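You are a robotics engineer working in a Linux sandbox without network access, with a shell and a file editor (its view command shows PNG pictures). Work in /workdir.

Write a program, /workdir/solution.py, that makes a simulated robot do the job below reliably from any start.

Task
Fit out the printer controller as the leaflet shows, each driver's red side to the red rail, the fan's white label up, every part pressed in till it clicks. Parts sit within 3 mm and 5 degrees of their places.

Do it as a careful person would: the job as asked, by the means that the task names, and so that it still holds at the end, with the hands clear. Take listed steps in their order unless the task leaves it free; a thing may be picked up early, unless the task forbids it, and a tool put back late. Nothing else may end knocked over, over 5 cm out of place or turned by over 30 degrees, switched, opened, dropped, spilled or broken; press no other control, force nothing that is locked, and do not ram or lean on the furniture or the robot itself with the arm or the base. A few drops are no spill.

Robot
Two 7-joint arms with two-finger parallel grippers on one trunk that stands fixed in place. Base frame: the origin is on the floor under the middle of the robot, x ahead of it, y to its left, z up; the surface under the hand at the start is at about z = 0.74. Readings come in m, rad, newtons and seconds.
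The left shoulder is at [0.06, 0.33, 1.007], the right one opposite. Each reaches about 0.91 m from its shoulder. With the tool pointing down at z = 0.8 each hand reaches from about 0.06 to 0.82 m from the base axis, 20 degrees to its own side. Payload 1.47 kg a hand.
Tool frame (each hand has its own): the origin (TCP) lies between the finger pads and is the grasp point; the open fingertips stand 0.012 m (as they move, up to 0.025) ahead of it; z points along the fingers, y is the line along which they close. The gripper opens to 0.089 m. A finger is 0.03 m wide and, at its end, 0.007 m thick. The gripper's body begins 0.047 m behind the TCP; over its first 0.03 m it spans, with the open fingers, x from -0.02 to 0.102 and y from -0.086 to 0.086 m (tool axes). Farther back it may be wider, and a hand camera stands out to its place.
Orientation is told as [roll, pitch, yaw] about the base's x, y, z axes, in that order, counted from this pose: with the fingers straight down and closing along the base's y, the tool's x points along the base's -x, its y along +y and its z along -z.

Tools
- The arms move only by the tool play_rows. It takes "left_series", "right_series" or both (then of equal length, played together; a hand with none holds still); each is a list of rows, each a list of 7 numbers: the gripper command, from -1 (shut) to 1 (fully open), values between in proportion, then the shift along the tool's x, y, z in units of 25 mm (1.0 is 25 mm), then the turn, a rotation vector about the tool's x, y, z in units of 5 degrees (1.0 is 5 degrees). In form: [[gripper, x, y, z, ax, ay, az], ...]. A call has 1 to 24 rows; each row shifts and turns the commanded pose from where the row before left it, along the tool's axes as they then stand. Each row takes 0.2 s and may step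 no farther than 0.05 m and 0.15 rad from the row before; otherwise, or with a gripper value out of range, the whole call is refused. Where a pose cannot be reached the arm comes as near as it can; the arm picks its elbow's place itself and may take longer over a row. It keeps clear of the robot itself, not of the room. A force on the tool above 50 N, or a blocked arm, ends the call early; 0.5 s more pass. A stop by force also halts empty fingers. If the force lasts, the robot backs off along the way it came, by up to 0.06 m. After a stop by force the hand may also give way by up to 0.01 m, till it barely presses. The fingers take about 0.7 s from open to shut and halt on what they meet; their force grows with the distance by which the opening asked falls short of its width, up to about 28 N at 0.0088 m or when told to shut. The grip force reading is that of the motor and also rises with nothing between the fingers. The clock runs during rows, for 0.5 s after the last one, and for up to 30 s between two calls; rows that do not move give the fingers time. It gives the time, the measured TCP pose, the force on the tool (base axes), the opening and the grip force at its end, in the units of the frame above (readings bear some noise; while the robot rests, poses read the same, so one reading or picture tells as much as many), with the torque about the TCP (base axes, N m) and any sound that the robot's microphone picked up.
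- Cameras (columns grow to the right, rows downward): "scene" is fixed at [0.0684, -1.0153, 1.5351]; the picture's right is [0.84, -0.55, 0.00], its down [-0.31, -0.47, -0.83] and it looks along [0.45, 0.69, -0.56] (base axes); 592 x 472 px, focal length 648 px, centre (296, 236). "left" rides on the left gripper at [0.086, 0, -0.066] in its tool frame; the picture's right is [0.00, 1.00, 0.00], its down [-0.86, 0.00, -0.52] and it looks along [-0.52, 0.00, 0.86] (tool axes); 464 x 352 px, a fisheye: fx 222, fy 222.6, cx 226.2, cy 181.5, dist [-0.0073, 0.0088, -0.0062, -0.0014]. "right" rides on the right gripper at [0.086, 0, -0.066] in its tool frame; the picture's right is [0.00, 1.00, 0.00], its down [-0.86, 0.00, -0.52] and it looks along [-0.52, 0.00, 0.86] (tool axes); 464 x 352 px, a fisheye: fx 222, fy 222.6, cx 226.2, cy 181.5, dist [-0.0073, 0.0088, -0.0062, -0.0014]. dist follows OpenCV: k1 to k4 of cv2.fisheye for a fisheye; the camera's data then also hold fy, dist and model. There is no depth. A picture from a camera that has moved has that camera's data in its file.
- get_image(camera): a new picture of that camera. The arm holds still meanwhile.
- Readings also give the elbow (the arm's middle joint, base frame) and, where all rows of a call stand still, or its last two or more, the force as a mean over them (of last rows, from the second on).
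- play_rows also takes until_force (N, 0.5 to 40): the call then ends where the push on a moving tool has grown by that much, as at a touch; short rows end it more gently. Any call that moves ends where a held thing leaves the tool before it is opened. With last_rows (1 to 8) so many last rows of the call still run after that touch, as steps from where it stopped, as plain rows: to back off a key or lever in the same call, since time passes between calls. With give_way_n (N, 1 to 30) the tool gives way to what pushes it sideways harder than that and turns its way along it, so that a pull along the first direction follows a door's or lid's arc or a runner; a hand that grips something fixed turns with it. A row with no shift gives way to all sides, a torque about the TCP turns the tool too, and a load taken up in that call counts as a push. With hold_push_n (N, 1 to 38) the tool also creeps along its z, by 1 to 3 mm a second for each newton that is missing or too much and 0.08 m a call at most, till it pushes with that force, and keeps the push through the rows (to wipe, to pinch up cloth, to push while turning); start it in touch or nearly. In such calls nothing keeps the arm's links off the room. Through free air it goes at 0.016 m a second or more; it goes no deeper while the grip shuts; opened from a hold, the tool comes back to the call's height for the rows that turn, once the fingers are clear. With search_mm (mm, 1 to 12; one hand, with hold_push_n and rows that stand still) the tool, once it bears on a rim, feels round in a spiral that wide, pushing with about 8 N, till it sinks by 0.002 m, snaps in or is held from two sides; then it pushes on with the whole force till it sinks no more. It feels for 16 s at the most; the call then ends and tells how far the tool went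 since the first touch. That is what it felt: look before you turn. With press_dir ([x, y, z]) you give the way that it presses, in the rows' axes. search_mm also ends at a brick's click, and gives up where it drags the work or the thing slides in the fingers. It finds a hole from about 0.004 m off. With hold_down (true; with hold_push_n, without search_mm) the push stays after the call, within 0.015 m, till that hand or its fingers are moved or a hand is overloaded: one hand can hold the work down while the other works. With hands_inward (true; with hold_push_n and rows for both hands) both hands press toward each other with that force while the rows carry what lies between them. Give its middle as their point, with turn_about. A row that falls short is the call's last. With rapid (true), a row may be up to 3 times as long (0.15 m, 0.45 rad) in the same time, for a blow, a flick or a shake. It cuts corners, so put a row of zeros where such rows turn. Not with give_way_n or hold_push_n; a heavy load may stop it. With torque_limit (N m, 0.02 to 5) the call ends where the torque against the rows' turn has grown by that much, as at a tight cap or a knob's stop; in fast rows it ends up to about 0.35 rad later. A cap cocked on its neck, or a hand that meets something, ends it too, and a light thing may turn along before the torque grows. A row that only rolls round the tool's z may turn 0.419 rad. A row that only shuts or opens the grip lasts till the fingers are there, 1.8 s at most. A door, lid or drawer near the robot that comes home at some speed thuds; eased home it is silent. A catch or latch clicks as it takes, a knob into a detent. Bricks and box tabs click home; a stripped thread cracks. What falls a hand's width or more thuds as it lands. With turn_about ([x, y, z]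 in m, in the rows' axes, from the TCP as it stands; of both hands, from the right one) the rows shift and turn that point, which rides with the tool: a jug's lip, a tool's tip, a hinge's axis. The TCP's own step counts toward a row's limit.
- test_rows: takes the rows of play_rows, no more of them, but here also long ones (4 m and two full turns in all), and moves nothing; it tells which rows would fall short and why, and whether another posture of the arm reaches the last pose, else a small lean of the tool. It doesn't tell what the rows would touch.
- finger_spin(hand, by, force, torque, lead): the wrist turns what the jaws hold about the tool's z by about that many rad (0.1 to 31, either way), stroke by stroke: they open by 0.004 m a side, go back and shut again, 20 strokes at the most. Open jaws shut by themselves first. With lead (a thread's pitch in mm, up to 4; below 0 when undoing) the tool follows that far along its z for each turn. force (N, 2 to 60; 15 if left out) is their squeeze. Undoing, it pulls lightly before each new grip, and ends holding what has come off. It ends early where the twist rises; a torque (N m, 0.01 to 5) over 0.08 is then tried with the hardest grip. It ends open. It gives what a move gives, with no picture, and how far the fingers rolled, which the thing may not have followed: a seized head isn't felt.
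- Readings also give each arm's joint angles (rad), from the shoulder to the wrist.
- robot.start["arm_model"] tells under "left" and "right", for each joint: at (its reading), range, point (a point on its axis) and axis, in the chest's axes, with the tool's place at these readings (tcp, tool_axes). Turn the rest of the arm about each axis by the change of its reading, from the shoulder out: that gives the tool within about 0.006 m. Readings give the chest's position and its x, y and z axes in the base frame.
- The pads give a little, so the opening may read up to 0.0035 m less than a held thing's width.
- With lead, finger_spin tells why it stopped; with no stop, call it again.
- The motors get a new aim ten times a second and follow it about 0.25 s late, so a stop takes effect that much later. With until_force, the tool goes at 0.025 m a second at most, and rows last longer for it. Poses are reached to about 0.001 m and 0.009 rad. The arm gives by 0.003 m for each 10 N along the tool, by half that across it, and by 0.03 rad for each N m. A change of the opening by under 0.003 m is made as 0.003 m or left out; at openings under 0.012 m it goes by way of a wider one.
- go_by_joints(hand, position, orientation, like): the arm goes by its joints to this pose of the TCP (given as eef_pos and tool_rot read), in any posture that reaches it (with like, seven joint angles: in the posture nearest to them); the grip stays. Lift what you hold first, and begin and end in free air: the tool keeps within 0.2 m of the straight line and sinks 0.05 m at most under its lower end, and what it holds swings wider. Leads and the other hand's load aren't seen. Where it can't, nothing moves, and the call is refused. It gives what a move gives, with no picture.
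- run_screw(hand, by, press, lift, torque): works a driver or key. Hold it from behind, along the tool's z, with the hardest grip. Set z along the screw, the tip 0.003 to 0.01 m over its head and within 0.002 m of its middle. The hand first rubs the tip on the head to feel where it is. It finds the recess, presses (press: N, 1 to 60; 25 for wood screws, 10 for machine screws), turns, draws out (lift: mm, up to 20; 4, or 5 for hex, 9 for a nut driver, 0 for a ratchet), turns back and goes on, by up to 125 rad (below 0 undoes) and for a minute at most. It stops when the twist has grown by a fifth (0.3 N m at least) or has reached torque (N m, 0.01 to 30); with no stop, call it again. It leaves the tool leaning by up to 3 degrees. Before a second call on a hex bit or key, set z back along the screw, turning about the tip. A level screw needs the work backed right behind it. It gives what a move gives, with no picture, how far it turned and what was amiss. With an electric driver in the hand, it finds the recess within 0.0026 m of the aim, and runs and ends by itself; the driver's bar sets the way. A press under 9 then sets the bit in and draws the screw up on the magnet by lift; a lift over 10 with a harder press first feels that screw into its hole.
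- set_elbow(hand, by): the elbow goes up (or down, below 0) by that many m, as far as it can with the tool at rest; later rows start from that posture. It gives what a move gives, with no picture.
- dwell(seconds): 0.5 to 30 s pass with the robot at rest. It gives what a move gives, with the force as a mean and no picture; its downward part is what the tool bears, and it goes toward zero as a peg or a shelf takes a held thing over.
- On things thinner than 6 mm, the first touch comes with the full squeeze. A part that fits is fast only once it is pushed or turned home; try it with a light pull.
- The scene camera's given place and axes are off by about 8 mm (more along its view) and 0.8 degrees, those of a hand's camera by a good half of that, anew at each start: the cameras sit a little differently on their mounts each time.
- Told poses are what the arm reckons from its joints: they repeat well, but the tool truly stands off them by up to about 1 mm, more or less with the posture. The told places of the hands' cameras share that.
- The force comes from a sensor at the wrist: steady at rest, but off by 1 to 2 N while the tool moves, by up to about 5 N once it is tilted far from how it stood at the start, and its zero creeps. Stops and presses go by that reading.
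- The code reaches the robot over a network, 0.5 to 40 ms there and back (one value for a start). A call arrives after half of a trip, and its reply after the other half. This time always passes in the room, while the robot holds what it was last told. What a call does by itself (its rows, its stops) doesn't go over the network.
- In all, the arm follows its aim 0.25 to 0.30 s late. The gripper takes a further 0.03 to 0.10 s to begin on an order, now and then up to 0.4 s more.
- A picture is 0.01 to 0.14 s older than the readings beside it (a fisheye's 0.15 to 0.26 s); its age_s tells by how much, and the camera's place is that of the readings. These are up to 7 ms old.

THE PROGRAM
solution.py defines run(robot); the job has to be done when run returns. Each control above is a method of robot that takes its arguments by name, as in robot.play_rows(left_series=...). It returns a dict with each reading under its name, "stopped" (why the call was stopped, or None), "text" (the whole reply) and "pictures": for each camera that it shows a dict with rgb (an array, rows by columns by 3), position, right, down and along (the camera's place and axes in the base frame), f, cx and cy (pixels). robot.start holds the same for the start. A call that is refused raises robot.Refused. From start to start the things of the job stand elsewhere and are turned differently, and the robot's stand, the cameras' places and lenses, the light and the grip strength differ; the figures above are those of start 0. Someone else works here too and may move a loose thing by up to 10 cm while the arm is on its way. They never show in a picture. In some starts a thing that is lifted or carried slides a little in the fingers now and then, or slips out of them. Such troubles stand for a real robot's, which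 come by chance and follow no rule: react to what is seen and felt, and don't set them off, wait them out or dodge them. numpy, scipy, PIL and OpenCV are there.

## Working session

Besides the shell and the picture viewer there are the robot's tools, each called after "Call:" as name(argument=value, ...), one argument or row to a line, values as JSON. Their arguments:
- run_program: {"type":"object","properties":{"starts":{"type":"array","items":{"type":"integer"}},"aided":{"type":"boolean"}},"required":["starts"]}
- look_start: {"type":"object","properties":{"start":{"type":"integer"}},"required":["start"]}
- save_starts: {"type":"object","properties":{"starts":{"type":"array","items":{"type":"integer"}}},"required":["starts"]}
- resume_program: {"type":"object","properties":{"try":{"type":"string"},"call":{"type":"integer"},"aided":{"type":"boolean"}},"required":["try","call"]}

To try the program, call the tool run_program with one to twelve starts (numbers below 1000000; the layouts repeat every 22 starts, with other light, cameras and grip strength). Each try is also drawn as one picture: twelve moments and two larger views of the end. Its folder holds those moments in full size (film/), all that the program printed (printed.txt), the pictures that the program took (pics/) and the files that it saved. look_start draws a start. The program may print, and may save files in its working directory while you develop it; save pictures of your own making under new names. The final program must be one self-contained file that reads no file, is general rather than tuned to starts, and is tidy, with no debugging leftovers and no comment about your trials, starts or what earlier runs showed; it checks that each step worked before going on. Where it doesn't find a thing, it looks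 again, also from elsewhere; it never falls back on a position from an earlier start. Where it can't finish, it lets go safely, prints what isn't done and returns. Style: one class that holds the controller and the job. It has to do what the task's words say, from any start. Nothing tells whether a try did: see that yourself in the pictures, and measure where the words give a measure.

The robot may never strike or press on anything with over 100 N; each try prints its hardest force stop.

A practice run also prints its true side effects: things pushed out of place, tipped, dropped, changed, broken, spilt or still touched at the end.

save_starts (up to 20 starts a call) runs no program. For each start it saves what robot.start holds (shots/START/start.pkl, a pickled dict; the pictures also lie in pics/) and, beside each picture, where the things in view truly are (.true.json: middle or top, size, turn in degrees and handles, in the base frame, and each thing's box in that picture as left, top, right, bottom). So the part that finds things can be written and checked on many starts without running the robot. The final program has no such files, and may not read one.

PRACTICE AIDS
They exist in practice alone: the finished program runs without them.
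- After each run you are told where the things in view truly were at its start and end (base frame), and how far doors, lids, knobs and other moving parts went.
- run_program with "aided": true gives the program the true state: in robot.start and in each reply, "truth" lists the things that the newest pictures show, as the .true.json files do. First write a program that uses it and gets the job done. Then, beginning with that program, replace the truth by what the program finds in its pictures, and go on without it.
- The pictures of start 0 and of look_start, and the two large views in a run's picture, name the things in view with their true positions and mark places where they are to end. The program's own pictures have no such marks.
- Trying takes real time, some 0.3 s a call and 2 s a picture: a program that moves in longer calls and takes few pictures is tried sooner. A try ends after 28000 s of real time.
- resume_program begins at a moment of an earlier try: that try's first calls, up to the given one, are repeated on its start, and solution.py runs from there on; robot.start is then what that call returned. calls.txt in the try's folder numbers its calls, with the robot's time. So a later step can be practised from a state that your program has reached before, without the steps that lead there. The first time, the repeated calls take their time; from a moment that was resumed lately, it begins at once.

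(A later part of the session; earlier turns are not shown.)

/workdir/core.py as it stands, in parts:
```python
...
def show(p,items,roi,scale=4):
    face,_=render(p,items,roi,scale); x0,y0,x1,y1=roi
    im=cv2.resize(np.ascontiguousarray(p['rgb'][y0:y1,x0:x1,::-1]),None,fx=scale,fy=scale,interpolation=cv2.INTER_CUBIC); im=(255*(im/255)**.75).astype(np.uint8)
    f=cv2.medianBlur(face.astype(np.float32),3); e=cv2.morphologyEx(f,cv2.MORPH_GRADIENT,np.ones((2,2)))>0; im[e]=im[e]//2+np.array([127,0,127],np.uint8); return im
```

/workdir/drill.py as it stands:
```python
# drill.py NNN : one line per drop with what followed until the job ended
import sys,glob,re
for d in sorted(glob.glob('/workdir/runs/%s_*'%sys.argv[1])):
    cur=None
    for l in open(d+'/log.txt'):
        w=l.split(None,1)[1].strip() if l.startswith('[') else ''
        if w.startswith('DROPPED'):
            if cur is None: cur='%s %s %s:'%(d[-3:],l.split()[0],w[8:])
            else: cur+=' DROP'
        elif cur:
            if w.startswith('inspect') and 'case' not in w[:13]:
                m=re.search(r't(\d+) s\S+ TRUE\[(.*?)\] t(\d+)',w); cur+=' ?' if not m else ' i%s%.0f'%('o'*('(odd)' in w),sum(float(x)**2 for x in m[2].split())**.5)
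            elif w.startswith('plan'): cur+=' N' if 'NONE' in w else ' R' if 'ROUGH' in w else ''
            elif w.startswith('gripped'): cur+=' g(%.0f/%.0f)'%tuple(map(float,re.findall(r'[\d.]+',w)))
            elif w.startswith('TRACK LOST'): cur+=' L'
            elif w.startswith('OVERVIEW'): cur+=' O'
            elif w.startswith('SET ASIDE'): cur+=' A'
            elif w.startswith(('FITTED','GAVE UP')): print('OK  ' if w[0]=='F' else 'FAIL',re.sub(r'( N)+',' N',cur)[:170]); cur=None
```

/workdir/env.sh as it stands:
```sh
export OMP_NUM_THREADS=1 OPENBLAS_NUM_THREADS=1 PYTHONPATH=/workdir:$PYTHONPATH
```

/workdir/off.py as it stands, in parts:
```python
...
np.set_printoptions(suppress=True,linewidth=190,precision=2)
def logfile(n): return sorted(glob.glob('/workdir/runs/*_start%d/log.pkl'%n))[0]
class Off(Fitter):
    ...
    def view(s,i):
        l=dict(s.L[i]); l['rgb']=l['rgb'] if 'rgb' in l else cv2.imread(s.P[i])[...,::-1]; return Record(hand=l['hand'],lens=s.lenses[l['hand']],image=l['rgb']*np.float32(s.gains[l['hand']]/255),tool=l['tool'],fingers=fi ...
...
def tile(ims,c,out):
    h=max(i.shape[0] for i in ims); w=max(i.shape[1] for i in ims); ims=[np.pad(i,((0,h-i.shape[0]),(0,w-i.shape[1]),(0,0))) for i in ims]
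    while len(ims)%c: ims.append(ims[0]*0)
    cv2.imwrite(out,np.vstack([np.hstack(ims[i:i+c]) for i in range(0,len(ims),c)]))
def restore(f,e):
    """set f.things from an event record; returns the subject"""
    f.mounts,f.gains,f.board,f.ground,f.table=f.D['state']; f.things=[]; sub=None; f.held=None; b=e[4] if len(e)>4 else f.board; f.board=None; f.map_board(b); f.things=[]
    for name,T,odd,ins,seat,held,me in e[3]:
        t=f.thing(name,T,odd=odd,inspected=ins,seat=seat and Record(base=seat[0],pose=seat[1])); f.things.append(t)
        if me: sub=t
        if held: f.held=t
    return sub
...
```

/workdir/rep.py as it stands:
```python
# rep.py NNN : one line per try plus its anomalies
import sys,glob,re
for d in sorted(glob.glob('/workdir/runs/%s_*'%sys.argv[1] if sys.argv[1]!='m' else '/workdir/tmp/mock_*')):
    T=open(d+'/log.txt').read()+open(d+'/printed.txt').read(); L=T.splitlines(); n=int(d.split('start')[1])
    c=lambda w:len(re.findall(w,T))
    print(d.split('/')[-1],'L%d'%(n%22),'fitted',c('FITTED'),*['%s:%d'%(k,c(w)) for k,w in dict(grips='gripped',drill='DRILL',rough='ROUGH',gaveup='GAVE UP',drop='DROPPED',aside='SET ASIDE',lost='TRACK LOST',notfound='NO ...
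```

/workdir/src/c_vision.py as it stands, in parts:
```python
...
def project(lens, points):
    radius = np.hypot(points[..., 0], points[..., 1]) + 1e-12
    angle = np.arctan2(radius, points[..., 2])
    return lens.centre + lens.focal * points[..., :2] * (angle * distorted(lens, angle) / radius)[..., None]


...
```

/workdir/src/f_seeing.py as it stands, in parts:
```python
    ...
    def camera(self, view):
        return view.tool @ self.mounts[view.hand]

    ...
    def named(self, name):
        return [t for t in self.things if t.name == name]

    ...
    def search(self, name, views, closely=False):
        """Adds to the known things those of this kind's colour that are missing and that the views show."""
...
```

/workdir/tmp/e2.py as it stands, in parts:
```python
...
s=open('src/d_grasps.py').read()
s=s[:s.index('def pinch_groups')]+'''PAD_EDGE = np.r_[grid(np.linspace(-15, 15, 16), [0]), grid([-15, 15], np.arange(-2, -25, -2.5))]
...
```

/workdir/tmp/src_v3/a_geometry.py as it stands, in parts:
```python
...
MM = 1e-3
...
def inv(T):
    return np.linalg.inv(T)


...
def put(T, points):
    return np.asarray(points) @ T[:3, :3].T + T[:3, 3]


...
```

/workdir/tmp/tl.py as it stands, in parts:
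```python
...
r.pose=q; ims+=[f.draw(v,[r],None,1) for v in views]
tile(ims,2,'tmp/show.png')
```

Call:
run_program(
  starts=[205,211,214,215,217,218,219,203,207,209,213,216],
  aided=true,
)

```text
start 205: the program ran to its end; ended at 1527 s after 971 calls; force stops 0; side effects: none; picture: runs/020_start205/film.png
truly, at the start (base frame, m): controller case middle [0.549, -0.04, 0.762], turned -90.0 degrees; driver module middle [0.658, -0.368, 0.76], turned -157.0 degrees; driver module middle [0.411, -0.069, 0.748], turned 156.0 degrees; driver module middle [0.599, -0.361, 0.76], turned -5.0 degrees; driver module middle [0.458, -0.059, 0.753], turned -174.0 degrees; driver module middle [0.643, -0.327, 0.76], turned -20.0 degrees; terminal plug middle [0.738, -0.237, 0.758], turned -139.0 degrees; terminal plug middle [0.535, -0.343, 0.758], turned 87.0 degrees; terminal plug middle [0.501, -0.317, 0.758], turned 71.0 degrees; flat fuse middle [0.424, 0.11, 0.743], turned 47.0 degrees; flat fuse middle [0.508, 0.243, 0.755], turned 42.0 degrees; wifi module middle [0.504, 0.195, 0.767], turned -90.0 degrees; controller lid middle [0.66, 0.158, 0.774], turned 57.0 degrees; lid fan middle [0.665, 0.002, 0.762], turned -139.0 degrees; controller kit board middle [0.609, -0.04, 0.75], turned -90.0 degrees
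truly, at the end (base frame, m): controller case middle [0.549, -0.04, 0.762], turned -90.0 degrees; controller lid middle [0.549, -0.04, 0.788], turned 90.0 degrees; lid fan middle [0.549, -0.04, 0.809], turned -89.0 degrees; microfibre cloth middle [0.608, -0.513, 0.76], its own corners [[0.597, -0.498, 0.741], [0.553, -0.582, 0.741], [0.681, -0.526, 0.741], [0.673, -0.409, 0.741]], 22% lying open
All parts are fitted.
calls 971 pics 132 cpu 231 clock 1527.4 MB 306 real 2084

start 211: the program ran to its end; ended at 1453 s after 927 calls; force stops 0; side effects: none; picture: runs/020_start211/film.png
truly, at the start (base frame, m): controller case middle [0.568, 0.0, 0.762], turned -94.0 degrees; driver module middle [0.734, -0.259, 0.76], turned 73.0 degrees; driver module middle [0.556, -0.218, 0.76], turned 77.0 degrees; driver module middle [0.66, -0.235, 0.76], turned -137.0 degrees; driver module middle [0.476, 0.026, 0.748], turned 164.0 degrees; driver module middle [0.735, -0.223, 0.76], turned -91.0 degrees; terminal plug middle [0.553, -0.264, 0.758], turned -56.0 degrees; terminal plug middle [0.618, -0.185, 0.758], turned -120.0 degrees; terminal plug middle [0.639, -0.127, 0.758], turned 98.0 degrees; flat fuse middle [0.537, -0.142, 0.755], turned -133.0 degrees; flat fuse middle [0.52, 0.216, 0.755], turned 115.0 degrees; wifi module middle [0.554, 0.245, 0.767], turned -90.0 degrees; controller lid middle [0.739, 0.266, 0.774], turned -78.0 degrees; lid fan middle [0.785, 0.029, 0.762], turned 121.0 degrees; controller kit board middle [0.659, 0.01, 0.75], turned -90.0 degrees
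truly, at the end (base frame, m): controller case middle [0.568, 0.0, 0.762], turned -94.0 degrees; controller lid middle [0.568, 0.0, 0.788], turned -94.0 degrees; lid fan middle [0.568, 0.0, 0.809], turned -4.0 degrees
All parts are fitted.
calls 927 pics 129 cpu 203 clock 1453.3 MB 324 real 1985

start 214: the program ran to its end; ended at 1548 s after 989 calls; force stops 0; side effects: none; picture: runs/020_start214/film.png
truly, at the start (base frame, m): controller case middle [0.602, -0.15, 0.762], turned -90.0 degrees; driver module middle [0.634, -0.468, 0.76], turned 10.0 degrees; driver module middle [0.577, -0.376, 0.76], turned -42.0 degrees; driver module middle [0.749, -0.408, 0.76], turned 37.0 degrees; driver module middle [0.508, -0.265, 0.748], turned 68.0 degrees; driver module middle [0.772, -0.358, 0.76], turned 10.0 degrees; terminal plug middle [0.583, -0.418, 0.758], turned 98.0 degrees; terminal plug middle [0.499, -0.424, 0.749], turned 94.0 degrees; terminal plug middle [0.62, -0.349, 0.758], turned 118.0 degrees; flat fuse middle [0.502, -0.153, 0.743], turned 52.0 degrees; flat fuse middle [0.465, -0.165, 0.743], turned -54.0 degrees; wifi module middle [0.558, 0.085, 0.767], turned -90.0 degrees; controller lid middle [0.687, 0.144, 0.774], turned -51.0 degrees; lid fan middle [0.77, -0.198, 0.762], turned 139.0 degrees
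truly, at the end (base frame, m): controller case middle [0.603, -0.15, 0.762], turned -90.0 degrees; driver module middle [0.628, -0.202, 0.776], turned -90.0 degrees; controller lid middle [0.603, -0.15, 0.788], turned 90.0 degrees; lid fan middle [0.603, -0.15, 0.809], turned -90.0 degrees; microfibre cloth middle [0.658, -0.613, 0.76], its own corners [[0.646, -0.598, 0.741], [0.603, -0.683, 0.741], [0.73, -0.627, 0.741], [0.723, -0.51, 0.741]], 22% lying open
All parts are fitted.
calls 989 pics 138 cpu 222 clock 1547.8 MB 319 real 2069

start 215: the program ran to its end; ended at 1349 s after 869 calls; force stops 0; side effects: none; picture: runs/020_start215/film.png
truly, at the start (base frame, m): controller case middle [0.619, -0.007, 0.761], turned 2.0 degrees; driver module middle [0.823, -0.196, 0.76], turned 177.0 degrees; driver module middle [0.549, -0.242, 0.748], turned -50.0 degrees; driver module middle [0.679, -0.316, 0.76], turned -171.0 degrees; driver module middle [0.553, -0.167, 0.748], turned 19.0 degrees; driver module middle [0.814, -0.277, 0.76], turned 73.0 degrees; terminal plug middle [0.717, -0.321, 0.758], turned -44.0 degrees; terminal plug middle [0.644, -0.311, 0.758], turned 0.0 degrees; terminal plug middle [0.725, -0.207, 0.758], turned -84.0 degrees; flat fuse middle [0.658, -0.164, 0.755], turned 90.0 degrees; flat fuse middle [0.604, 0.275, 0.755], turned 102.0 degrees; wifi module middle [0.605, 0.191, 0.767], turned -90.0 degrees; controller lid middle [0.712, 0.148, 0.774], turned -1.0 degrees; lid fan middle [0.819, 0.028, 0.762], turned 157.0 degrees; controller kit board middle [0.71, -0.045, 0.75], turned -90.0 degrees
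truly, at the end (base frame, m): controller case middle [0.466, -0.009, 0.75], turned 2.0 degrees; controller lid middle [0.466, -0.009, 0.776], turned 2.0 degrees; lid fan middle [0.466, -0.009, 0.797], turned 91.0 degrees
All parts are fitted.
calls 869 pics 121 cpu 189 clock 1348.7 MB 332 real 1783

start 217: the program ran to its end; ended at 1542 s after 985 calls; force stops 0; side effects: none; picture: runs/020_start217/film.png
truly, at the start (base frame, m): controller case middle [0.599, -0.09, 0.762], turned -90.0 degrees; driver module middle [0.769, -0.36, 0.76], turned 173.0 degrees; driver module middle [0.49, -0.164, 0.748], turned 172.0 degrees; driver module middle [0.641, -0.219, 0.76], turned 146.0 degrees; driver module middle [0.466, -0.166, 0.748], turned 77.0 degrees; driver module middle [0.615, -0.4, 0.76], turned 99.0 degrees; terminal plug middle [0.697, -0.349, 0.758], turned 15.0 degrees; terminal plug middle [0.814, -0.226, 0.749], turned -72.0 degrees; terminal plug middle [0.735, -0.252, 0.758], turned -48.0 degrees; flat fuse middle [0.498, -0.071, 0.75], turned 87.0 degrees; flat fuse middle [0.572, 0.041, 0.755], turned -29.0 degrees; wifi module middle [0.554, 0.145, 0.767], turned -90.0 degrees; controller lid middle [0.713, 0.13, 0.774], turned 47.0 degrees; lid fan middle [0.788, -0.014, 0.762], turned 62.0 degrees; controller kit board middle [0.659, -0.09, 0.75], turned -90.0 degrees
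truly, at the end (base frame, m): controller case middle [0.6, -0.09, 0.762], turned -90.0 degrees; controller lid middle [0.6, -0.09, 0.788], turned 90.0 degrees; lid fan middle [0.6, -0.09, 0.809], turned -90.0 degrees; microfibre cloth middle [0.658, -0.563, 0.76], its own corners [[0.646, -0.548, 0.741], [0.603, -0.633, 0.741], [0.73, -0.577, 0.741], [0.723, -0.46, 0.741]], 22% lying open
All parts are fitted.
calls 985 pics 133 cpu 237 clock 1541.8 MB 315 real 2081

start 218: the program ran to its end; ended at 1271 s after 802 calls; force stops 0; side effects: none; picture: runs/020_start218/film.png
truly, at the start (base frame, m): controller case middle [0.603, 0.017, 0.762], turned -91.0 degrees; driver module middle [0.786, -0.137, 0.76], turned 51.0 degrees; driver module middle [0.497, -0.051, 0.75], turned -164.0 degrees; driver module middle [0.731, -0.283, 0.76], turned -176.0 degrees; driver module middle [0.484, 0.153, 0.748], turned 57.0 degrees; driver module middle [0.634, -0.356, 0.751], turned 85.0 degrees; terminal plug middle [0.742, -0.243, 0.758], turned -85.0 degrees; terminal plug middle [0.695, -0.274, 0.758], turned -2.0 degrees; terminal plug middle [0.724, -0.145, 0.758], turned 8.0 degrees; flat fuse middle [0.462, 0.046, 0.743], turned -53.0 degrees; flat fuse middle [0.535, 0.185, 0.755], turned 54.0 degrees; wifi module middle [0.564, 0.253, 0.767], turned -91.0 degrees; controller lid middle [0.657, 0.21, 0.774], turned 98.0 degrees; lid fan middle [0.769, 0.009, 0.762], turned -18.0 degrees; controller kit board middle [0.663, 0.016, 0.75], turned -91.0 degrees
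truly, at the end (base frame, m): controller case middle [0.603, 0.017, 0.762], turned -91.0 degrees; controller lid middle [0.603, 0.017, 0.788], turned 89.0 degrees; lid fan middle [0.603, 0.017, 0.809], turned 89.0 degrees
All parts are fitted.
calls 802 pics 111 cpu 182 clock 1271.3 MB 307 real 1790

start 219: the program ran to its end; ended at 1470 s after 929 calls; force stops 0; side effects: none; picture: runs/020_start219/film.png
truly, at the start (base frame, m): controller case middle [0.646, -0.043, 0.762], turned -88.0 degrees; driver module middle [0.6, -0.316, 0.76], turned 42.0 degrees; driver module middle [0.608, -0.188, 0.76], turned 76.0 degrees; driver module middle [0.727, -0.308, 0.76], turned -31.0 degrees; driver module middle [0.52, -0.119, 0.748], turned -114.0 degrees; driver module middle [0.753, -0.39, 0.748], turned -84.0 degrees; terminal plug middle [0.782, -0.213, 0.758], turned 137.0 degrees; terminal plug middle [0.66, -0.36, 0.758], turned 113.0 degrees; terminal plug middle [0.818, -0.23, 0.758], turned 43.0 degrees; flat fuse middle [0.567, -0.013, 0.755], turned -49.0 degrees; flat fuse middle [0.577, 0.264, 0.755], turned 141.0 degrees; wifi module middle [0.593, 0.19, 0.767], turned -88.0 degrees; controller lid middle [0.73, 0.211, 0.774], turned 48.0 degrees; lid fan middle [0.83, 0.066, 0.762], turned 164.0 degrees; controller kit board middle [0.706, -0.041, 0.75], turned -88.0 degrees
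truly, at the end (base frame, m): controller case middle [0.5, -0.044, 0.75], turned -89.0 degrees; controller lid middle [0.5, -0.044, 0.776], turned 91.0 degrees; lid fan middle [0.5, -0.044, 0.797], turned -89.0 degrees
All parts are fitted.
calls 929 pics 126 cpu 201 clock 1470.1 MB 340 real 2008

start 203: the program ran to its end; ended at 1250 s after 804 calls; force stops 0; side effects: none; picture: runs/020_start203/film.png
truly, at the start (base frame, m): controller case middle [0.549, -0.04, 0.762], turned -90.0 degrees; driver module middle [0.688, -0.232, 0.76], turned -59.0 degrees; driver module middle [0.448, 0.074, 0.748], turned 52.0 degrees; driver module middle [0.695, -0.27, 0.76], turned 18.0 degrees; driver module middle [0.427, -0.147, 0.748], turned -161.0 degrees; driver module middle [0.544, -0.344, 0.76], turned -15.0 degrees; terminal plug middle [0.598, -0.17, 0.758], turned 44.0 degrees; terminal plug middle [0.597, -0.307, 0.758], turned 3.0 degrees; terminal plug middle [0.705, -0.17, 0.758], turned -166.0 degrees; flat fuse middle [0.428, 0.007, 0.743], turned -20.0 degrees; flat fuse middle [0.406, -0.03, 0.743], turned 176.0 degrees; wifi module middle [0.504, 0.195, 0.767], turned -90.0 degrees; controller lid middle [0.643, 0.157, 0.774], turned 28.0 degrees; lid fan middle [0.684, -0.103, 0.762], turned -19.0 degrees; controller kit board middle [0.609, -0.04, 0.75], turned -90.0 degrees
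truly, at the end (base frame, m): controller case middle [0.549, -0.04, 0.762], turned -90.0 degrees; controller lid middle [0.549, -0.04, 0.788], turned -90.0 degrees; lid fan middle [0.549, -0.04, 0.809], turned 0.0 degrees; microfibre cloth middle [0.608, -0.513, 0.76], its own corners [[0.596, -0.498, 0.741], [0.553, -0.582, 0.741], [0.68, -0.527, 0.741], [0.673, -0.41, 0.741]], 22% lying open
All parts are fitted.
calls 804 pics 109 cpu 188 clock 1250.0 MB 310 real 1727

start 207: the program ran to its end; ended at 1376 s after 874 calls; force stops 0; side effects: none; picture: runs/020_start207/film.png
truly, at the start (base frame, m): controller case middle [0.549, -0.006, 0.762], turned -112.0 degrees; driver module middle [0.652, -0.311, 0.76], turned -62.0 degrees; driver module middle [0.416, -0.149, 0.748], turned -154.0 degrees; driver module middle [0.694, -0.261, 0.76], turned 19.0 degrees; driver module middle [0.43, 0.04, 0.748], turned 13.0 degrees; driver module middle [0.677, -0.16, 0.76], turned 100.0 degrees; terminal plug middle [0.717, -0.149, 0.758], turned 110.0 degrees; terminal plug middle [0.595, -0.146, 0.758], turned -22.0 degrees; terminal plug middle [0.588, -0.217, 0.758], turned -66.0 degrees; flat fuse middle [0.526, -0.16, 0.755], turned 108.0 degrees; flat fuse middle [0.546, 0.154, 0.755], turned -72.0 degrees; wifi module middle [0.499, 0.245, 0.767], turned -90.0 degrees; controller lid middle [0.661, 0.214, 0.774], turned -167.0 degrees; lid fan middle [0.731, 0.02, 0.762], turned -20.0 degrees; controller kit board middle [0.606, 0.01, 0.75], turned -90.0 degrees; microfibre cloth middle [0.608, -0.463, 0.76], its own corners [[0.596, -0.448, 0.741], [0.553, -0.532, 0.741], [0.68, -0.477, 0.741], [0.673, -0.36, 0.741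]], 22% lying open
truly, at the end (base frame, m): controller case middle [0.548, -0.006, 0.762], turned -112.0 degrees; controller lid middle [0.548, -0.006, 0.788], turned -112.0 degrees; lid fan middle [0.548, -0.006, 0.809], turned -22.0 degrees; microfibre cloth middle [0.608, -0.463, 0.76], its own corners [[0.596, -0.448, 0.741], [0.553, -0.532, 0.741], [0.68, -0.477, 0.741], [0.673, -0.36, 0.741]], 22% lying open
All parts are fitted.
calls 874 pics 121 cpu 188 clock 1376.2 MB 336 real 1876

start 209: the program ran to its end; ended at 1799 s after 1123 calls; force stops 0; side effects: none; picture: runs/020_start209/film.png
truly, at the start (base frame, m): controller case middle [0.699, 0.06, 0.762], turned -90.0 degrees; driver module middle [0.719, 0.174, 0.76], turned 9.0 degrees; driver module middle [0.589, -0.071, 0.748], turned -124.0 degrees; driver module middle [0.779, -0.228, 0.76], turned 116.0 degrees; driver module middle [0.586, 0.122, 0.748], turned 101.0 degrees; driver module middle [0.728, -0.164, 0.76], turned -174.0 degrees; terminal plug middle [0.758, -0.266, 0.758], turned -13.0 degrees; terminal plug middle [0.742, -0.214, 0.758], turned -84.0 degrees; terminal plug middle [0.837, -0.199, 0.758], turned 103.0 degrees; flat fuse middle [0.59, 0.2, 0.743], turned 12.0 degrees; flat fuse middle [0.608, -0.023, 0.743], turned -170.0 degrees; wifi module middle [0.654, 0.295, 0.767], turned -90.0 degrees; controller lid middle [0.768, 0.3, 0.774], turned -45.0 degrees; lid fan middle [0.83, -0.053, 0.762], turned -41.0 degrees
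truly, at the end (base frame, m): controller case middle [0.558, 0.082, 0.75], turned -90.0 degrees; controller lid middle [0.558, 0.082, 0.776], turned 90.0 degrees; lid fan middle [0.558, 0.082, 0.797], turned -90.0 degrees
All parts are fitted.
calls 1123 pics 163 cpu 242 clock 1799.2 MB 322 real 2245

start 213: the program ran to its end; ended at 1518 s after 939 calls; force stops 0; side effects: none; picture: runs/020_start213/film.png
truly, at the start (base frame, m): controller case middle [0.549, -0.04, 0.762], turned -90.0 degrees; driver module middle [0.551, -0.396, 0.75], turned -104.0 degrees; driver module middle [0.452, -0.285, 0.748], turned 29.0 degrees; driver module middle [0.733, -0.181, 0.76], turned -3.0 degrees; driver module middle [0.401, -0.057, 0.748], turned -169.0 degrees; driver module middle [0.529, -0.329, 0.76], turned -125.0 degrees; terminal plug middle [0.721, -0.265, 0.758], turned -2.0 degrees; terminal plug middle [0.662, -0.381, 0.751], turned -167.0 degrees; terminal plug middle [0.741, -0.223, 0.758], turned 28.0 degrees; flat fuse middle [0.547, 0.106, 0.755], turned -31.0 degrees; flat fuse middle [0.477, 0.092, 0.755], turned 75.0 degrees; wifi module middle [0.504, 0.195, 0.767], turned -90.0 degrees; controller lid middle [0.606, 0.213, 0.774], turned -179.0 degrees; lid fan middle [0.636, 0.105, 0.762], turned -21.0 degrees; microfibre cloth middle [0.608, -0.513, 0.76], its own corners [[0.596, -0.498, 0.741], [0.553, -0.582, 0.741], [0.68, -0.527, 0.741], [0.673, -0.41, 0.741]], 22% lying open; controller kit board middle [0.609, -0.04, 0.75], turned -90.0 degrees
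truly, at the end (base frame, m): controller case middle [0.549, -0.04, 0.762], turned -90.0 degrees; controller lid middle [0.549, -0.04, 0.788], turned -90.0 degrees; lid fan middle [0.549, -0.04, 0.809], turned -180.0 degrees; microfibre cloth middle [0.608, -0.513, 0.76], its own corners [[0.596, -0.498, 0.741], [0.553, -0.582, 0.741], [0.68, -0.527, 0.741], [0.673, -0.41, 0.741]], 22% lying open
All parts are fitted.
calls 939 pics 129 cpu 215 clock 1518.3 MB 318 real 2040

start 216: the program ran to its end; ended at 1507 s after 969 calls; force stops 0; side effects: none; picture: runs/020_start216/film.png
truly, at the start (base frame, m): controller case middle [0.699, -0.14, 0.762], turned -90.0 degrees; driver module middle [0.866, -0.299, 0.76], turned -102.0 degrees; driver module middle [0.59, -0.258, 0.748], turned 127.0 degrees; driver module middle [0.765, -0.34, 0.76], turned 103.0 degrees; driver module middle [0.591, -0.156, 0.748], turned 52.0 degrees; driver module middle [0.715, -0.033, 0.76], turned 176.0 degrees; terminal plug middle [0.71, -0.46, 0.758], turned 135.0 degrees; terminal plug middle [0.834, -0.419, 0.758], turned -5.0 degrees; terminal plug middle [0.661, -0.392, 0.758], turned -85.0 degrees; flat fuse middle [0.569, -0.029, 0.743], turned -153.0 degrees; flat fuse middle [0.605, -0.112, 0.743], turned 24.0 degrees; wifi module middle [0.654, 0.095, 0.767], turned -90.0 degrees; controller lid middle [0.744, 0.101, 0.774], turned -104.0 degrees; lid fan middle [0.833, -0.225, 0.762], turned 163.0 degrees
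truly, at the end (base frame, m): controller case middle [0.547, -0.088, 0.75], turned -89.0 degrees; controller lid middle [0.547, -0.088, 0.776], turned -89.0 degrees; lid fan middle [0.547, -0.088, 0.797], turned 91.0 degrees
All parts are fitted.
calls 969 pics 135 cpu 195 clock 1507.3 MB 310 real 2012
```

```bash
cd /workdir; . ./env.sh; cp -r src tmp/src_v4; python rep.py 020; python drill.py 020; grep -h "confirm" runs/020*/log.txt | awk '{print}' | python -c "
import sys,re,numpy as np
for l in sys.stdin:
    m=re.search(r'off \[(.*?)\] s(\S+) c(\S+)',l); o=np.array(m[1].split(),float)
    if abs(o[:3]).max()>1.8 or abs(o[3:]).max()>3 or float(m[2])<.6: print(l[:190].rstrip())
"
```

```text
020_start203 L5 fitted 13 grips:26 over:1 refused:2 | calls 804 pics 109 cpu 188 clock 1250.0 MB 310 real 1727 | 
020_start205 L7 fitted 13 grips:32 over:1 refused:4 tfail:1 | calls 971 pics 132 cpu 231 clock 1527.4 MB 306 real 2084 | 
020_start207 L9 fitted 13 grips:28 lost:1 notfound:1 over:2 refused:1 | calls 874 pics 121 cpu 188 clock 1376.2 MB 336 real 1876 | 
020_start209 L11 fitted 13 grips:31 rough:2 aside:1 lost:1 notfound:1 over:5 refused:2 stop:1 case:4 | calls 1123 pics 163 cpu 242 clock 1799.2 MB 322 real 2245 | 
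020_start211 L13 fitted 13 grips:31 drop:2 aside:2 over:1 refused:5 tfail:2 stop:2 | calls 927 pics 129 cpu 203 clock 1453.3 MB 324 real 1985 | 
020_start213 L15 fitted 13 grips:30 notfound:1 over:2 stop:2 | calls 939 pics 129 cpu 215 clock 1518.3 MB 318 real 2040 | 
020_start214 L16 fitted 13 grips:32 drop:1 aside:1 lost:1 notfound:1 over:2 refused:2 tfail:1 stop:1 | calls 989 pics 138 cpu 222 clock 1547.8 MB 319 real 2069 | 
020_start215 L17 fitted 13 grips:28 over:2 case:1 | calls 869 pics 121 cpu 189 clock 1348.7 MB 332 real 1783 | 
020_start216 L18 fitted 13 grips:31 over:3 refused:1 case:2 | calls 969 pics 135 cpu 195 clock 1507.3 MB 310 real 2012 | 
020_start217 L19 fitted 13 grips:33 drop:1 aside:1 over:1 refused:1 tfail:1 stop:3 | calls 985 pics 133 cpu 237 clock 1541.8 MB 315 real 2081 | 
020_start218 L20 fitted 13 grips:27 over:1 | calls 802 pics 111 cpu 182 clock 1271.3 MB 307 real 1790 | 
020_start219 L21 fitted 13 grips:29 drop:1 aside:1 over:2 refused:1 tfail:2 stop:2 case:1 | calls 929 pics 126 cpu 201 clock 1470.1 MB 340 real 2008 | 
OK   211 [500/70] plug: i0 g(13/13) g(13/13) i1 g(13/13)
OK   211 [762/105] wifi module: i1 g(25/24) i1 g(5/5)
OK   214 [627/89] plug: i1 g(13/13) g(13/13) i1 g(13/13)
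OK   217 [797/106] blue fuse: i1 g(19/19) g(6/5)
OK   219 [198/29] blue driver: i0 g(14/14) g(14/14)
[465/61]   confirm plug@[522  19 774] t0 s2.2 TRUE[-0. -1. -1.] t1 off [-0.9 -0.   0.2  0.  -0.   0. ] s0.1 c0.47 yaw [(90.0, 1)] 90
[526/70]   confirm plug@[522  -7 775] t0 s2.4 TRUE[ 0.2 -0.3 -0.3] t0 off [ 0.4 -0.   0.2 -0.2 -0.6  0.4] s0.0 c0.48 yaw [(-90.0, 0)] -89
[586/78]   confirm plug@[522 -35 774] t0 s1.4 TRUE[ 0.2  0.4 -0.5] t1 off [ 0.6 -0.   0.2 -0.1  0.   0.1] s0.3 c0.53 yaw [(-90.0, 1)] -90
[492/65]   confirm plug@[521  20 772] t0 s2.7 TRUE[-0.7 -0.4 -2.7] t0 off [ 0.5 -0.1  0.1 -0.1 -0.4  0.1] s0.0 c0.41 yaw [(-91.0, 0)] -90
[553/73]   confirm plug@[520  -7 773] t0 s2.4 TRUE[-1.6 -0.3 -2.3] t1 off [-0.8  0.2  0.2  0.3  0.4  0.3] s0.1 c0.49 yaw [(90.0, 1)] 90
[614/81]   confirm plug@[521 -34 773] t0 s2.3 TRUE[-1.  -0.1 -2.3] t1 off [-0.7  0.3  0.2  0.1  0.3  0.1] s0.5 c0.47 yaw [(90.0, 1)] 90
[509/72]   confirm plug@[546  59 774] t0 s2.7 TRUE[ 0.1 -0.3 -0.9] t0 off [-0.5 -0.   0.1 -0.2  0.  -0.3] s0.2 c0.46 yaw [(-113.0, 0)] 67
[566/79]   confirm plug@[535  34 774] t0 s2.6 TRUE[-1.1 -0.1 -1.2] t1 off [-0.6  0.1  0.2  0.   0.4  0.1] s0.1 c0.46 yaw [(-113.0, 1)] 68
[620/86]   confirm plug@[526  10 773] t0 s2.6 TRUE[ 0.1  0.7 -1.5] t0 off [-0.4  0.2  0.1 -0.2  0.4 -0.1] s-0.1 c0.42 yaw [(68.0, 0)] -112
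[695/96]   confirm red fuse@[513 -17 772] t0 s2.6 TRUE[ 0.1  0.8 -1.1] t1 off [-0.8  0.3  0.1 -0.1 -0.2 -0.4] s0.1 c0.55 yaw [(68.0, 1)] -113
[753/115]   confirm plug@[530 115 762] t0 s2.7 TRUE[ 0.2  0.8 -1.4] t0 off [-0.3 -0.1  0.1 -0.1  0.5  0.1] s0.1 c0.37 yaw [(90.0, 0)] -90
[809/122]   confirm plug@[530  88 761] t0 s2.7 TRUE[ 0.4  1.  -1.5] t1 off [-0.3 -0.   0.1 -0.1  0.2 -0.1] s0.2 c0.35 yaw [(90.0, 1)] -90
[396/56]   confirm plug@[545  63 773] t0 s2.6 TRUE[-0.8  1.1 -1.7] t0 off [-0.6 -0.1  0.2  0.   0.6 -0. ] s0.4 c0.43 yaw [(86.0, 0)] -94
[458/65]   confirm plug@[543  36 774] t1 s2.5 TRUE[-0.7  1.6 -0.8] t1 off [ 0.3 -0.   0.1  0.1 -0.6 -0.2] s-0.1 c0.40 yaw [(86.0, 1)] 86
[597/82]   confirm plug@[542   9 774] t0 s2.4 TRUE[-0.4  0.9 -1.3] t1 off [-0.2  0.   0.1 -0.   0.4 -0.1] s-0.1 c0.41 yaw [(86.0, 1)] -94
[571/78]   confirm plug@[522  19 774] t0 s2.5 TRUE[-0.1 -1.2 -1.3] t0 off [ 0.7 -0.   0.2  0.1 -0.3  0.1] s0.1 c0.37 yaw [(90.0, 0)] -90
[648/87]   confirm plug@[521  -8 774] t0 s2.7 TRUE[-0.6 -0.6 -1.2] t0 off [-0.6  0.1  0.2  0.1  0.5 -0.1] s0.2 c0.45 yaw [(-90.0, 0)] 90
[607/86]   confirm plug@[ 577 -116  775] t0 s2.6 TRUE[ 0.5  0.9 -0.5] t1 off [ 0.3 -0.1  0.1  0.5 -0.5 -0.2] s-0.0 c0.38 yaw [(90.0, 1)] 90
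[720/101]   confirm plug@[ 576 -143  775] t0 s2.6 TRUE[-0.1  1.  -0.3] t0 off [-0.5  0.   0.2  0.   0.6 -0.3] s0.0 c0.39 yaw [(90.0, 0)] -90
[478/69]   confirm plug@[407 -38 762] t0 s2.4 TRUE[ 0.3  0.2 -1.4] t0 off [ 0.8 -0.   0.1 -0.2 -0.1  0.1] s-0.1 c0.46 yaw [(1.0, 0)] 2
[539/77]   confirm plug@[434 -37 762] t0 s2.5 TRUE[ 1.2 -0.1 -1.5] t1 off [ 0.3 -0.1  0.1 -0.1 -0.5  0.2] s-0.2 c0.43 yaw [(1.0, 1)] 2
[594/84]   confirm plug@[460 -36 762] t0 s2.5 TRUE[-0.3  0.3 -0.6] t1 off [-0.8  0.1  0.2  0.2  0.1  0.2] s-0.0 c0.45 yaw [(-178.0, 1)] 2
[485/69]   confirm plug@[ 659 -110  774] t0 s2.7 TRUE[-0.6 -0.7 -1.1] t0 off [ 0.1  0.1  0.1 -0.1 -0.   0.3] s0.1 c0.41 yaw [(91.0, 0)] -89
[559/78]   confirm plug@[ 660 -137  774] t0 s2.7 TRUE[ 0.1 -0.8 -1. ] t0 off [ 0.3  0.2  0.1 -0.2 -0.5  0. ] s0.1 c0.48 yaw [(91.0, 0)] -89
[634/87]   confirm plug@[ 661 -163  774] t0 s2.8 TRUE[-0.5 -0.4 -1. ] t0 off [ 0.1  0.   0.1 -0.1 -0.5 -0. ] s0.4 c0.53 yaw [(91.0, 0)] -89
[471/64]   confirm plug@[573 -32 774] t0 s2.3 TRUE[-0.1 -1.6 -1. ] t1 off [ 1.  -0.2  0.2 -0.1 -0.2  0.2] s0.1 c0.42 yaw [(90.0, 1)] -90
[524/71]   confirm plug@[573 -58 774] t0 s2.7 TRUE[-0.1 -1.  -0.9] t1 off [ 0.7 -0.2  0.2 -0.3 -0.4  0.5] s0.0 c0.38 yaw [(90.0, 1)] -90
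[599/80]   confirm plug@[573 -85 774] t0 s2.6 TRUE[-0.1 -0.8 -1.1] t0 off [-0.  -0.1  0.1  0.2  0.2  0.3] s0.4 c0.45 yaw [(-90.0, 0)] 90
[430/60]   confirm plug@[577  78 774] t0 s2.6 TRUE[ 0.3 -0.1 -0.9] t0 off [-0.4 -0.1  0.1  0.1  0.7  0.3] s0.4 c0.47 yaw [(89.0, 0)] -91
[492/69]   confirm plug@[577  51 774] t0 s2.3 TRUE[-0.4  0.2 -1. ] t0 off [ 0.3  0.1  0.1 -0.1 -0.6  0.1] s-0.1 c0.42 yaw [(89.0, 0)] 89
[545/76]   confirm plug@[576  24 773] t0 s2.6 TRUE[-0.1  0.2 -1.5] t0 off [-0.2 -0.2  0.1  0.1  0.5  0. ] s-0.0 c0.41 yaw [(89.0, 0)] -91
[553/73]   confirm plug@[618 -11 774] t0 s2.8 TRUE[-0.3  0.4 -0.8] t0 off [-0.6 -0.   0.2 -0.   0.3  0.1] s-0.0 c0.39 yaw [(92.0, 0)] -88
[635/82]   confirm plug@[619 -38 774] t0 s2.8 TRUE[-0.1  0.4 -1. ] t1 off [-0.8 -0.1  0.2 -0.2  0.1  0.1] s0.0 c0.41 yaw [(92.0, 1)] -88
```

View /workdir/runs/020_start215/film.png

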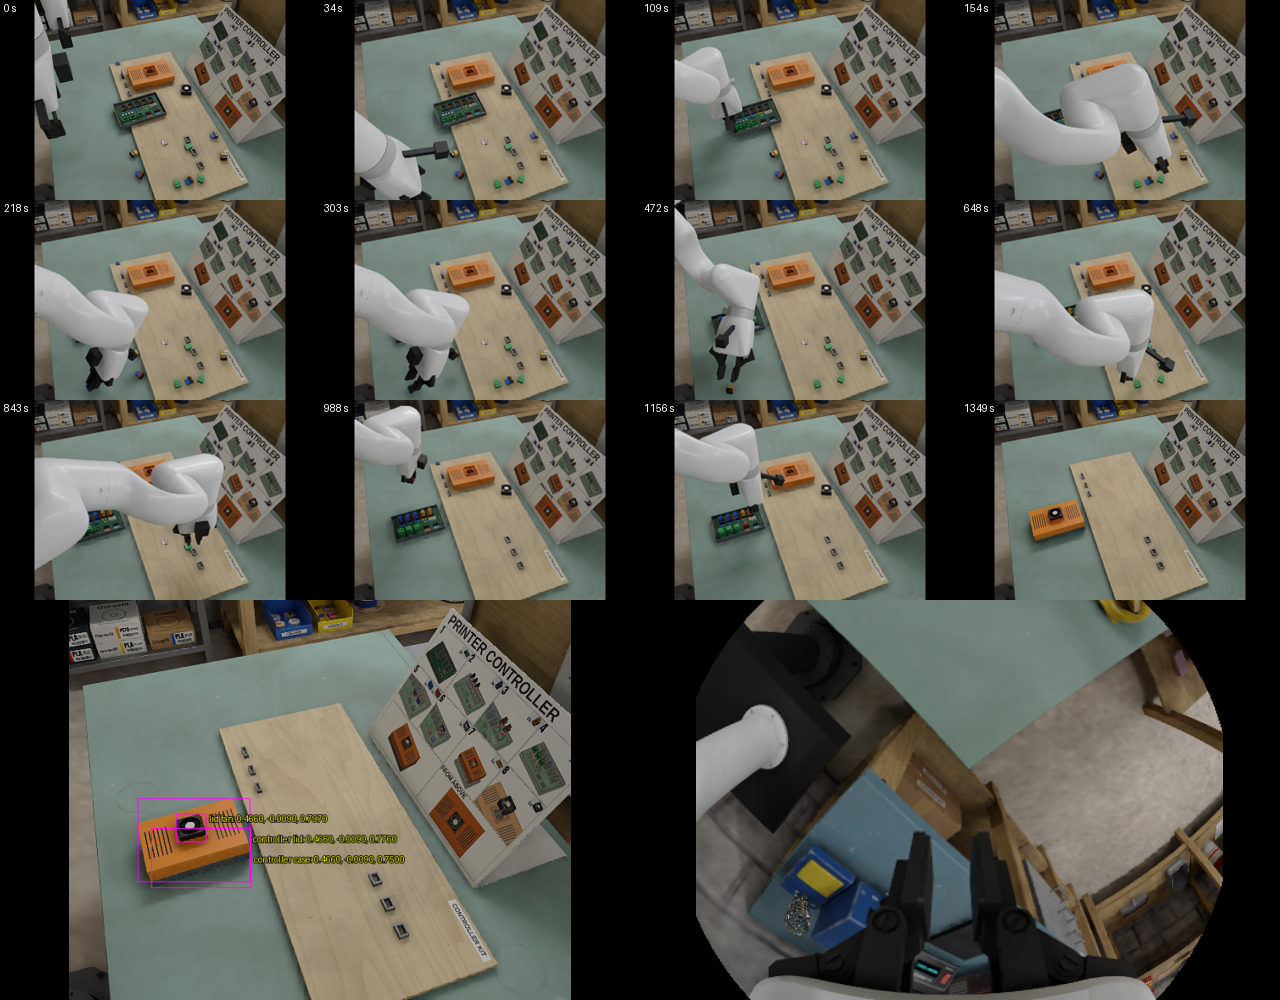

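```bash
cd /workdir; . ./env.sh; grep -E "STOP|TRAVEL FAILED|HEARD" runs/020*/log.txt | sed 's/runs.020_start//; s/.log.txt//' | cut -c1-210; echo; grep -v "^  *[a-z]" runs/020_start209/log.txt | sed -n 1,62p | cut -c1-150
```

```text
205:[274/38]    TRAVEL FAILED right [ 655.1 -330.4  806.8] [161 -28   0] at [ 625.1 -300.3  817.1] [120   0   0]
209:[395/64]    STOP play_rows stopped in row 23 (left hand): the held thing left the tool; the commanded pose is now the measured one
211:[500/70]    STOP play_rows stopped in row 4 (left hand): the held thing left the tool; the commanded pose is now the measured one
211:[500/70]    TRAVEL FAILED left [420.9 229.5 797.2] [150 -30   0] at [ 391.1 -220.1  889.4] [121  60   0]
211:[762/105]    STOP go_by_joints stopped (left hand): the held thing left the tool; the commanded pose is now the measured one
211:[762/105]    TRAVEL FAILED left [561.2 -51.7 826.5] [86 -1  0] at [580.4 130.  873.9] [-163    0    0]
213:[169/24]    STOP play_rows stopped in row 3 (left hand): the held thing left the tool; the commanded pose is now the measured one
213:[265/35]    STOP play_rows stopped in row 5 (right hand): the held thing left the tool; the commanded pose is now the measured one
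214:[627/89]    STOP go_by_joints stopped (right hand): the held thing left the tool; the commanded pose is now the measured one
214:[627/89]    TRAVEL FAILED right [389.4 221.  793.5] [-120   59    0] at [645.6   9.9 856.6] [-132   17    8]
217:[257/37]    STOP play_rows stopped in row 5 (right hand): the held thing left the tool; the commanded pose is now the measured one
217:[764/101]    STOP play_rows stopped in row 5 (right hand): the held thing left the tool; the commanded pose is now the measured one
217:[797/106]    STOP go_by_joints stopped (right hand): the held thing left the tool; the commanded pose is now the measured one
217:[797/106]    TRAVEL FAILED right [405.2 243.4 793.6] [-150   20    0] at [438.  220.1 856.7] [-143   20    0]
219:[177/26]    TRAVEL FAILED right [ 709.2 -331.9  812.4] [-120    0    0] at [ 709.9 -335.2  813.6] [-120    0    0]
219:[198/29]    STOP go_by_joints stopped (right hand): the held thing left the tool; the commanded pose is now the measured one
219:[198/29]    TRAVEL FAILED right [ 394.3 -227.4  795.8] [120 -12   0] at [ 565.6 -252.2  861.2] [-144  -12    0]
219:[390/55]    STOP play_rows stopped in row 6 (right hand): the held thing left the tool; the commanded pose is now the measured one

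[0/0] OVERVIEW
[36/8] survey 
[42/10] inspect case@[698  59 761] t0 s1.9 TRUE[-0.6 -1.2 -0.8] t0 | 0:t0:c30
[42/10] case shift [-24.  16.   0.] []
[50/11]   track case@[699  60 761] t0 s1.9 TRUE[ 0.3 -0.3 -1.3] t0 moved [ 0.9  0.9 -0.5] [ 0.2 -0.6  0.2] s1.8 a15783 c0.34
[53/11]   lower [ 0.3 -0.1 -0.3] [-0.   0.1 -0.2] F [-0.2 -0.1  0. ]  w12.7
[55/11]   drag [ 0.2 -2.  -0.8] [-0.1 -0.4  0. ] F [ 2.4 -1.8 -0.2]  w2.9
[56/11]   drag [-0.6 -0.6 -0.8] [-0.2  0.2 -0.1] F [ 0.9 -2.3 -0.7]  w2.9
[59/11] OVERVIEW
[93/19] survey 
[99/21] inspect case@[673  74 760] t0 s1.9 TRUE[-0.5 -0.1 -1.8] t0 | 0:t0:c30
[107/23] inspect blue driver@[589 -72 748] t102 s2.2 TRUE[-0.3 -1.1 -0.1] t103 | o0:t102:c43 o-8:t103:c44 o-21:t100:c41 -80:t102:c41 -390:t10
[107/23]  plan blue driver right w14 [-123   58    0]>[-165  -33] t12 gap3.3 [ 433. -223.] c4.2
[112/24]   track blue driver@[589 -72 748] t102 s2.2 TRUE[-0.3 -1.3  0.1] t103 moved [-0.  -0.2  0.2] [ 0.   0.  -1.5] s2.4 a403 c0.35
[112/24]  plan blue driver right w14 [-124   58    0]>[-165  -33] t12 gap3.3 [ 433. -223.] c3.2
[116/24]   lower [0.  0.3 0.3] [-0.5  0.3  0.2] F [-0.1  0.4  0.6]  w29.6
[117/24]   gripped 14.0 want 13.9
[124/24]   lower [-0.   0.5  1.3] [-0.1 -0.2  0.1] F [-0.3  0.   0.5] stop w14.0
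[128/25]   set down blue driver@[ 432 -224  751] t0 s2.4 TRUE[-1.9 -0.6  0.2] t0 ok [1.1 0.4 0. ] 0:t0:c30 -247:t0:c30 -418:t0:c30 -703:t0:c30 -799:t0
[128/25]  plan blue driver left w14 [-164    0    0]>[90  0] t0 gap12.1 SEAT c1.7
[135/26]   track blue driver@[ 433 -222  751] t0 s2.4 TRUE[-0.8  0.7  0.3] t0 moved [1.1 1.3 0.1] [ 0.  -0.  -1.2] s2.0 a441 c0.49
[135/26]  plan blue driver left w14 [-165    0    0]>[90  0] t0 gap12.1 SEAT c0.5
[139/26]   lower [0.1 0.1 0.2] [ 0.1  0.  -0.2] F [-0.2  0.  -0.1]  w29.6
[140/26]   gripped 14.0 want 13.9
[145/27]   slide [-0.   0.1  0.3] TRUE[-0.2  1.  -1. ] t1
[145/27]   track case@[673  74 761] t0 s1.9 TRUE[ 0.   0.2 -0.5] t0 moved [0.5 0.3 1.3] [-0.2 -0.4 -0. ] s2.2 a15350 c0.32
[148/27]   lower [-0.2  1.2  6.7] [-0.1 -0.1  0.2] F [ 0.6 -0.6 -0.6] stop w14.0
[149/27]   press 10 [-0.2  0.9  5.3] [ 0.2 -0.   0.2] F [-0.6  0.4  8. ] 
[150/27]   press 18 [-0.   0.8  2.1] [ 0.2 -0.1  0.2] F [-2.5  1.4 16.3] CLICK
[154/28]   track case@[673  74 761] t0 s1.9 TRUE[-0.3  0.2 -0.7] t0 moved [-0.3  0.1 -0.2] [-0.   0.1  0.1] s2.1 a16411 c0.33
[154/28]   confirm blue driver@[698 127 773] t0 s2.4 TRUE[-0.   1.3 -1.9] t0 off [-1.1  0.2  0.2  0.4  0.2 -0.1] s1.9 c0.36 yaw [(-90.0, 0)] -90
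[154/28] FITTED blue driver (-52, 25)
[164/30] inspect blue driver@[ 778 -228  760] t102 s1.9 TRUE[-0.7 -0.2 -0. ] t103 | 0:t102:c45 o-11:t104:c48 o-16:t104:c48 o-139:t99:c39 o-358:t
[164/30]  plan blue driver right w14 [116  58   0]>[-165  -33] t12 gap2.5 [ 433. -223.] c5.0
[169/31]   track plug@[ 757 -266  758] t89 s1.7 TRUE[-0.8  0.   0.3] t90 moved [0.1 1.  0. ] [-0.   0.   3.6] s2.4 a347 c0.34
[169/31]   track blue driver@[ 778 -228  760] t102 s1.9 TRUE[-0.8  0.5  0.2] t103 moved [-0.1  0.7  0.2] [-0.  0.  0.] s2.4 a395 c0.35
[169/31]  plan blue driver right w14 [116  58   0]>[-165  -33] t12 gap3.3 [ 433. -223.] c4.1
[173/31]   lower [-0.6 -0.6 -0.3] [-0.1 -0.1  0. ] F [-0.6  0.5 -0.3]  w29.9
[174/31]   gripped 14.0 want 13.9
[181/31]   lower [0.2 0.1 1.5] [0.1 0.1 0.4] F [-0.8  0.3 -0.2] stop w14.0
[185/32]   set down None UNSURE  0:t102:c45 o-11:t104:c48 o-16:t104:c48 o-139:t99:c39 o-358:t91:c33 -363:t102:c45 -714:t102:c21 -825:t104:c21 -874:t10
[193/34] inspect blue driver@[ 432 -223  751] t0 s1.9 TRUE[-0.1  0.2  0.4] t0 | o0:t0:c42 o-8:t0:c41 -49:t0:c40 o-325:t12:c23 o-435:t16:c31 
[193/34]  plan blue driver left w14 [-165    0    0]>[90  0] t0 gap13.1 SEAT c1.8
[200/35]   track blue driver@[ 432 -222  752] t0 s1.9 TRUE[-0.3  0.6  0.6] t0 moved [-0.2  0.4  0.2] [0.  0.  0.2] s2.2 a430 c0.49
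[200/35]  plan blue driver left w14 [-164    0    0]>[90  0] t0 gap13.1 SEAT c0.6
[204/35]   lower [-0.1  0.3 -0.2] [-0.1  0.1  0.3] F [-0.1 -0.3  0.3]  w29.9
[205/35]   gripped 14.0 want 13.9
[210/36]   slide [-0.  -0.4  0.4] TRUE[-0.7  0.4  0.6] t1
[210/36]   track case@[673  74 762] t0 s1.9 TRUE[-0.2  0.3  0.1] t0 moved [0.  0.1 0.8] [ 0.  -0.1 -0. ] s2.1 a15663 c0.31
[213/36]   lower [0.1 0.2 7.5] [ 0.   0.  -0.3] F [ 0.1 -0.2  0.4] stop w14.0
[214/36]   press 10 [0.2 0.  6.9] [ 0.3 -0.1 -0.3] F [-0.6  0.3  9.2] 
[215/36]   press 18 [-0.3  0.2  5.3] [ 0.1 -0.6 -0.2] F [-1.7 -0.1 16.6] 
[216/36]   press 27 [-0.2  0.2  1.3] [-0.  -1.  -0.2] F [-2.2  1.  26.1] CLICK
[220/37]   track case@[673  74 761] t0 s1.9 TRUE[-0.3  0.2 -0.6] t0 moved [-0.1 -0.2 -0.7] [0.  0.1 0. ] s2.0 a16198 c0.31
[220/37]   confirm blue driver@[698 101 773] t0 s1.9 TRUE[-0.1  1.2 -1.7] t0 off [-1.   0.2  0.2  0.3  0.2  0.1] s1.8 c0.30 yaw [(-90.0, 0)] -90
[220/37] FITTED blue driver (-26, 25)
[227/39] inspect blue driver@[719 175 760] t102 s2.0 TRUE[-0.   0.6 -0.2] t103 | 0:t102:c34 o-30:t102:c34 o-34:t108:c30 -173:t102:c25 o-223:t
[227/39]  plan blue driver left w22 [107  29  15]>[-158   29] t102 gap1.9 [ 434. -235.] c6.6
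[232/40]   track case@[673  74 761] t0 s1.9 TRUE[-0.4  0.3 -0.5] t0 moved [-0.1  0.1  0.1] [-0.2 -0.   0. ] s2.0 a15361 c0.34
[232/40]   TRACK LOST blue driver@[719 175 760] t102 s2.0 TRUE[-45.   -6.2  -0.1] t103 s0.0 a441 c-0.48
[240/42] inspect blue driver NOT FOUND at [719. 175. 760.] | o0:t169:c2 -42:t179:c-7 o-42:t174:c-4 -66:t179:c-1 -120:t179
[240/42] OVERVIEW
```

```bash
cd /workdir; . ./env.sh; cat > boards.py <<'EOF'
from off import *
# boards.py NNN : the case as last seen before the lid, rectified, per try
ims=[]
for d in sorted(glob.glob('runs/%s_*'%sys.argv[1])):
    f=Off(d+'/log.pkl'); ev=[e for e in f.D['ev'] if e[0]=='confirm' and any(t[0]=='wifi module' and t[6] for t in e[3])]
    if not ev: continue
    e=ev[-1]; restore(f,e); v=f.view(e[2]-1); c=f.named('case')[0]
    P=np.dstack([*np.meshgrid(np.arange(-95,95,.6),np.arange(65,-65,-.6))]); P=np.dstack([P,np.full(P.shape[:2],9)])*MM
    px=project(v.lens,put(inv(f.camera(v))@c.pose,P)).astype(np.float32)
    im=(255*np.clip(cv2.remap(v.image,px[...,0],px[...,1],cv2.INTER_CUBIC),0,1)**.75)[...,::-1].astype(np.uint8).copy(); cv2.putText(im,d[-3:],(2,14),0,.5,(255,255,255)); ims.append(im)
tile(ims,4,'tmp/show.png')
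EOF
python boards.py 020
```

```text
(no output)
```

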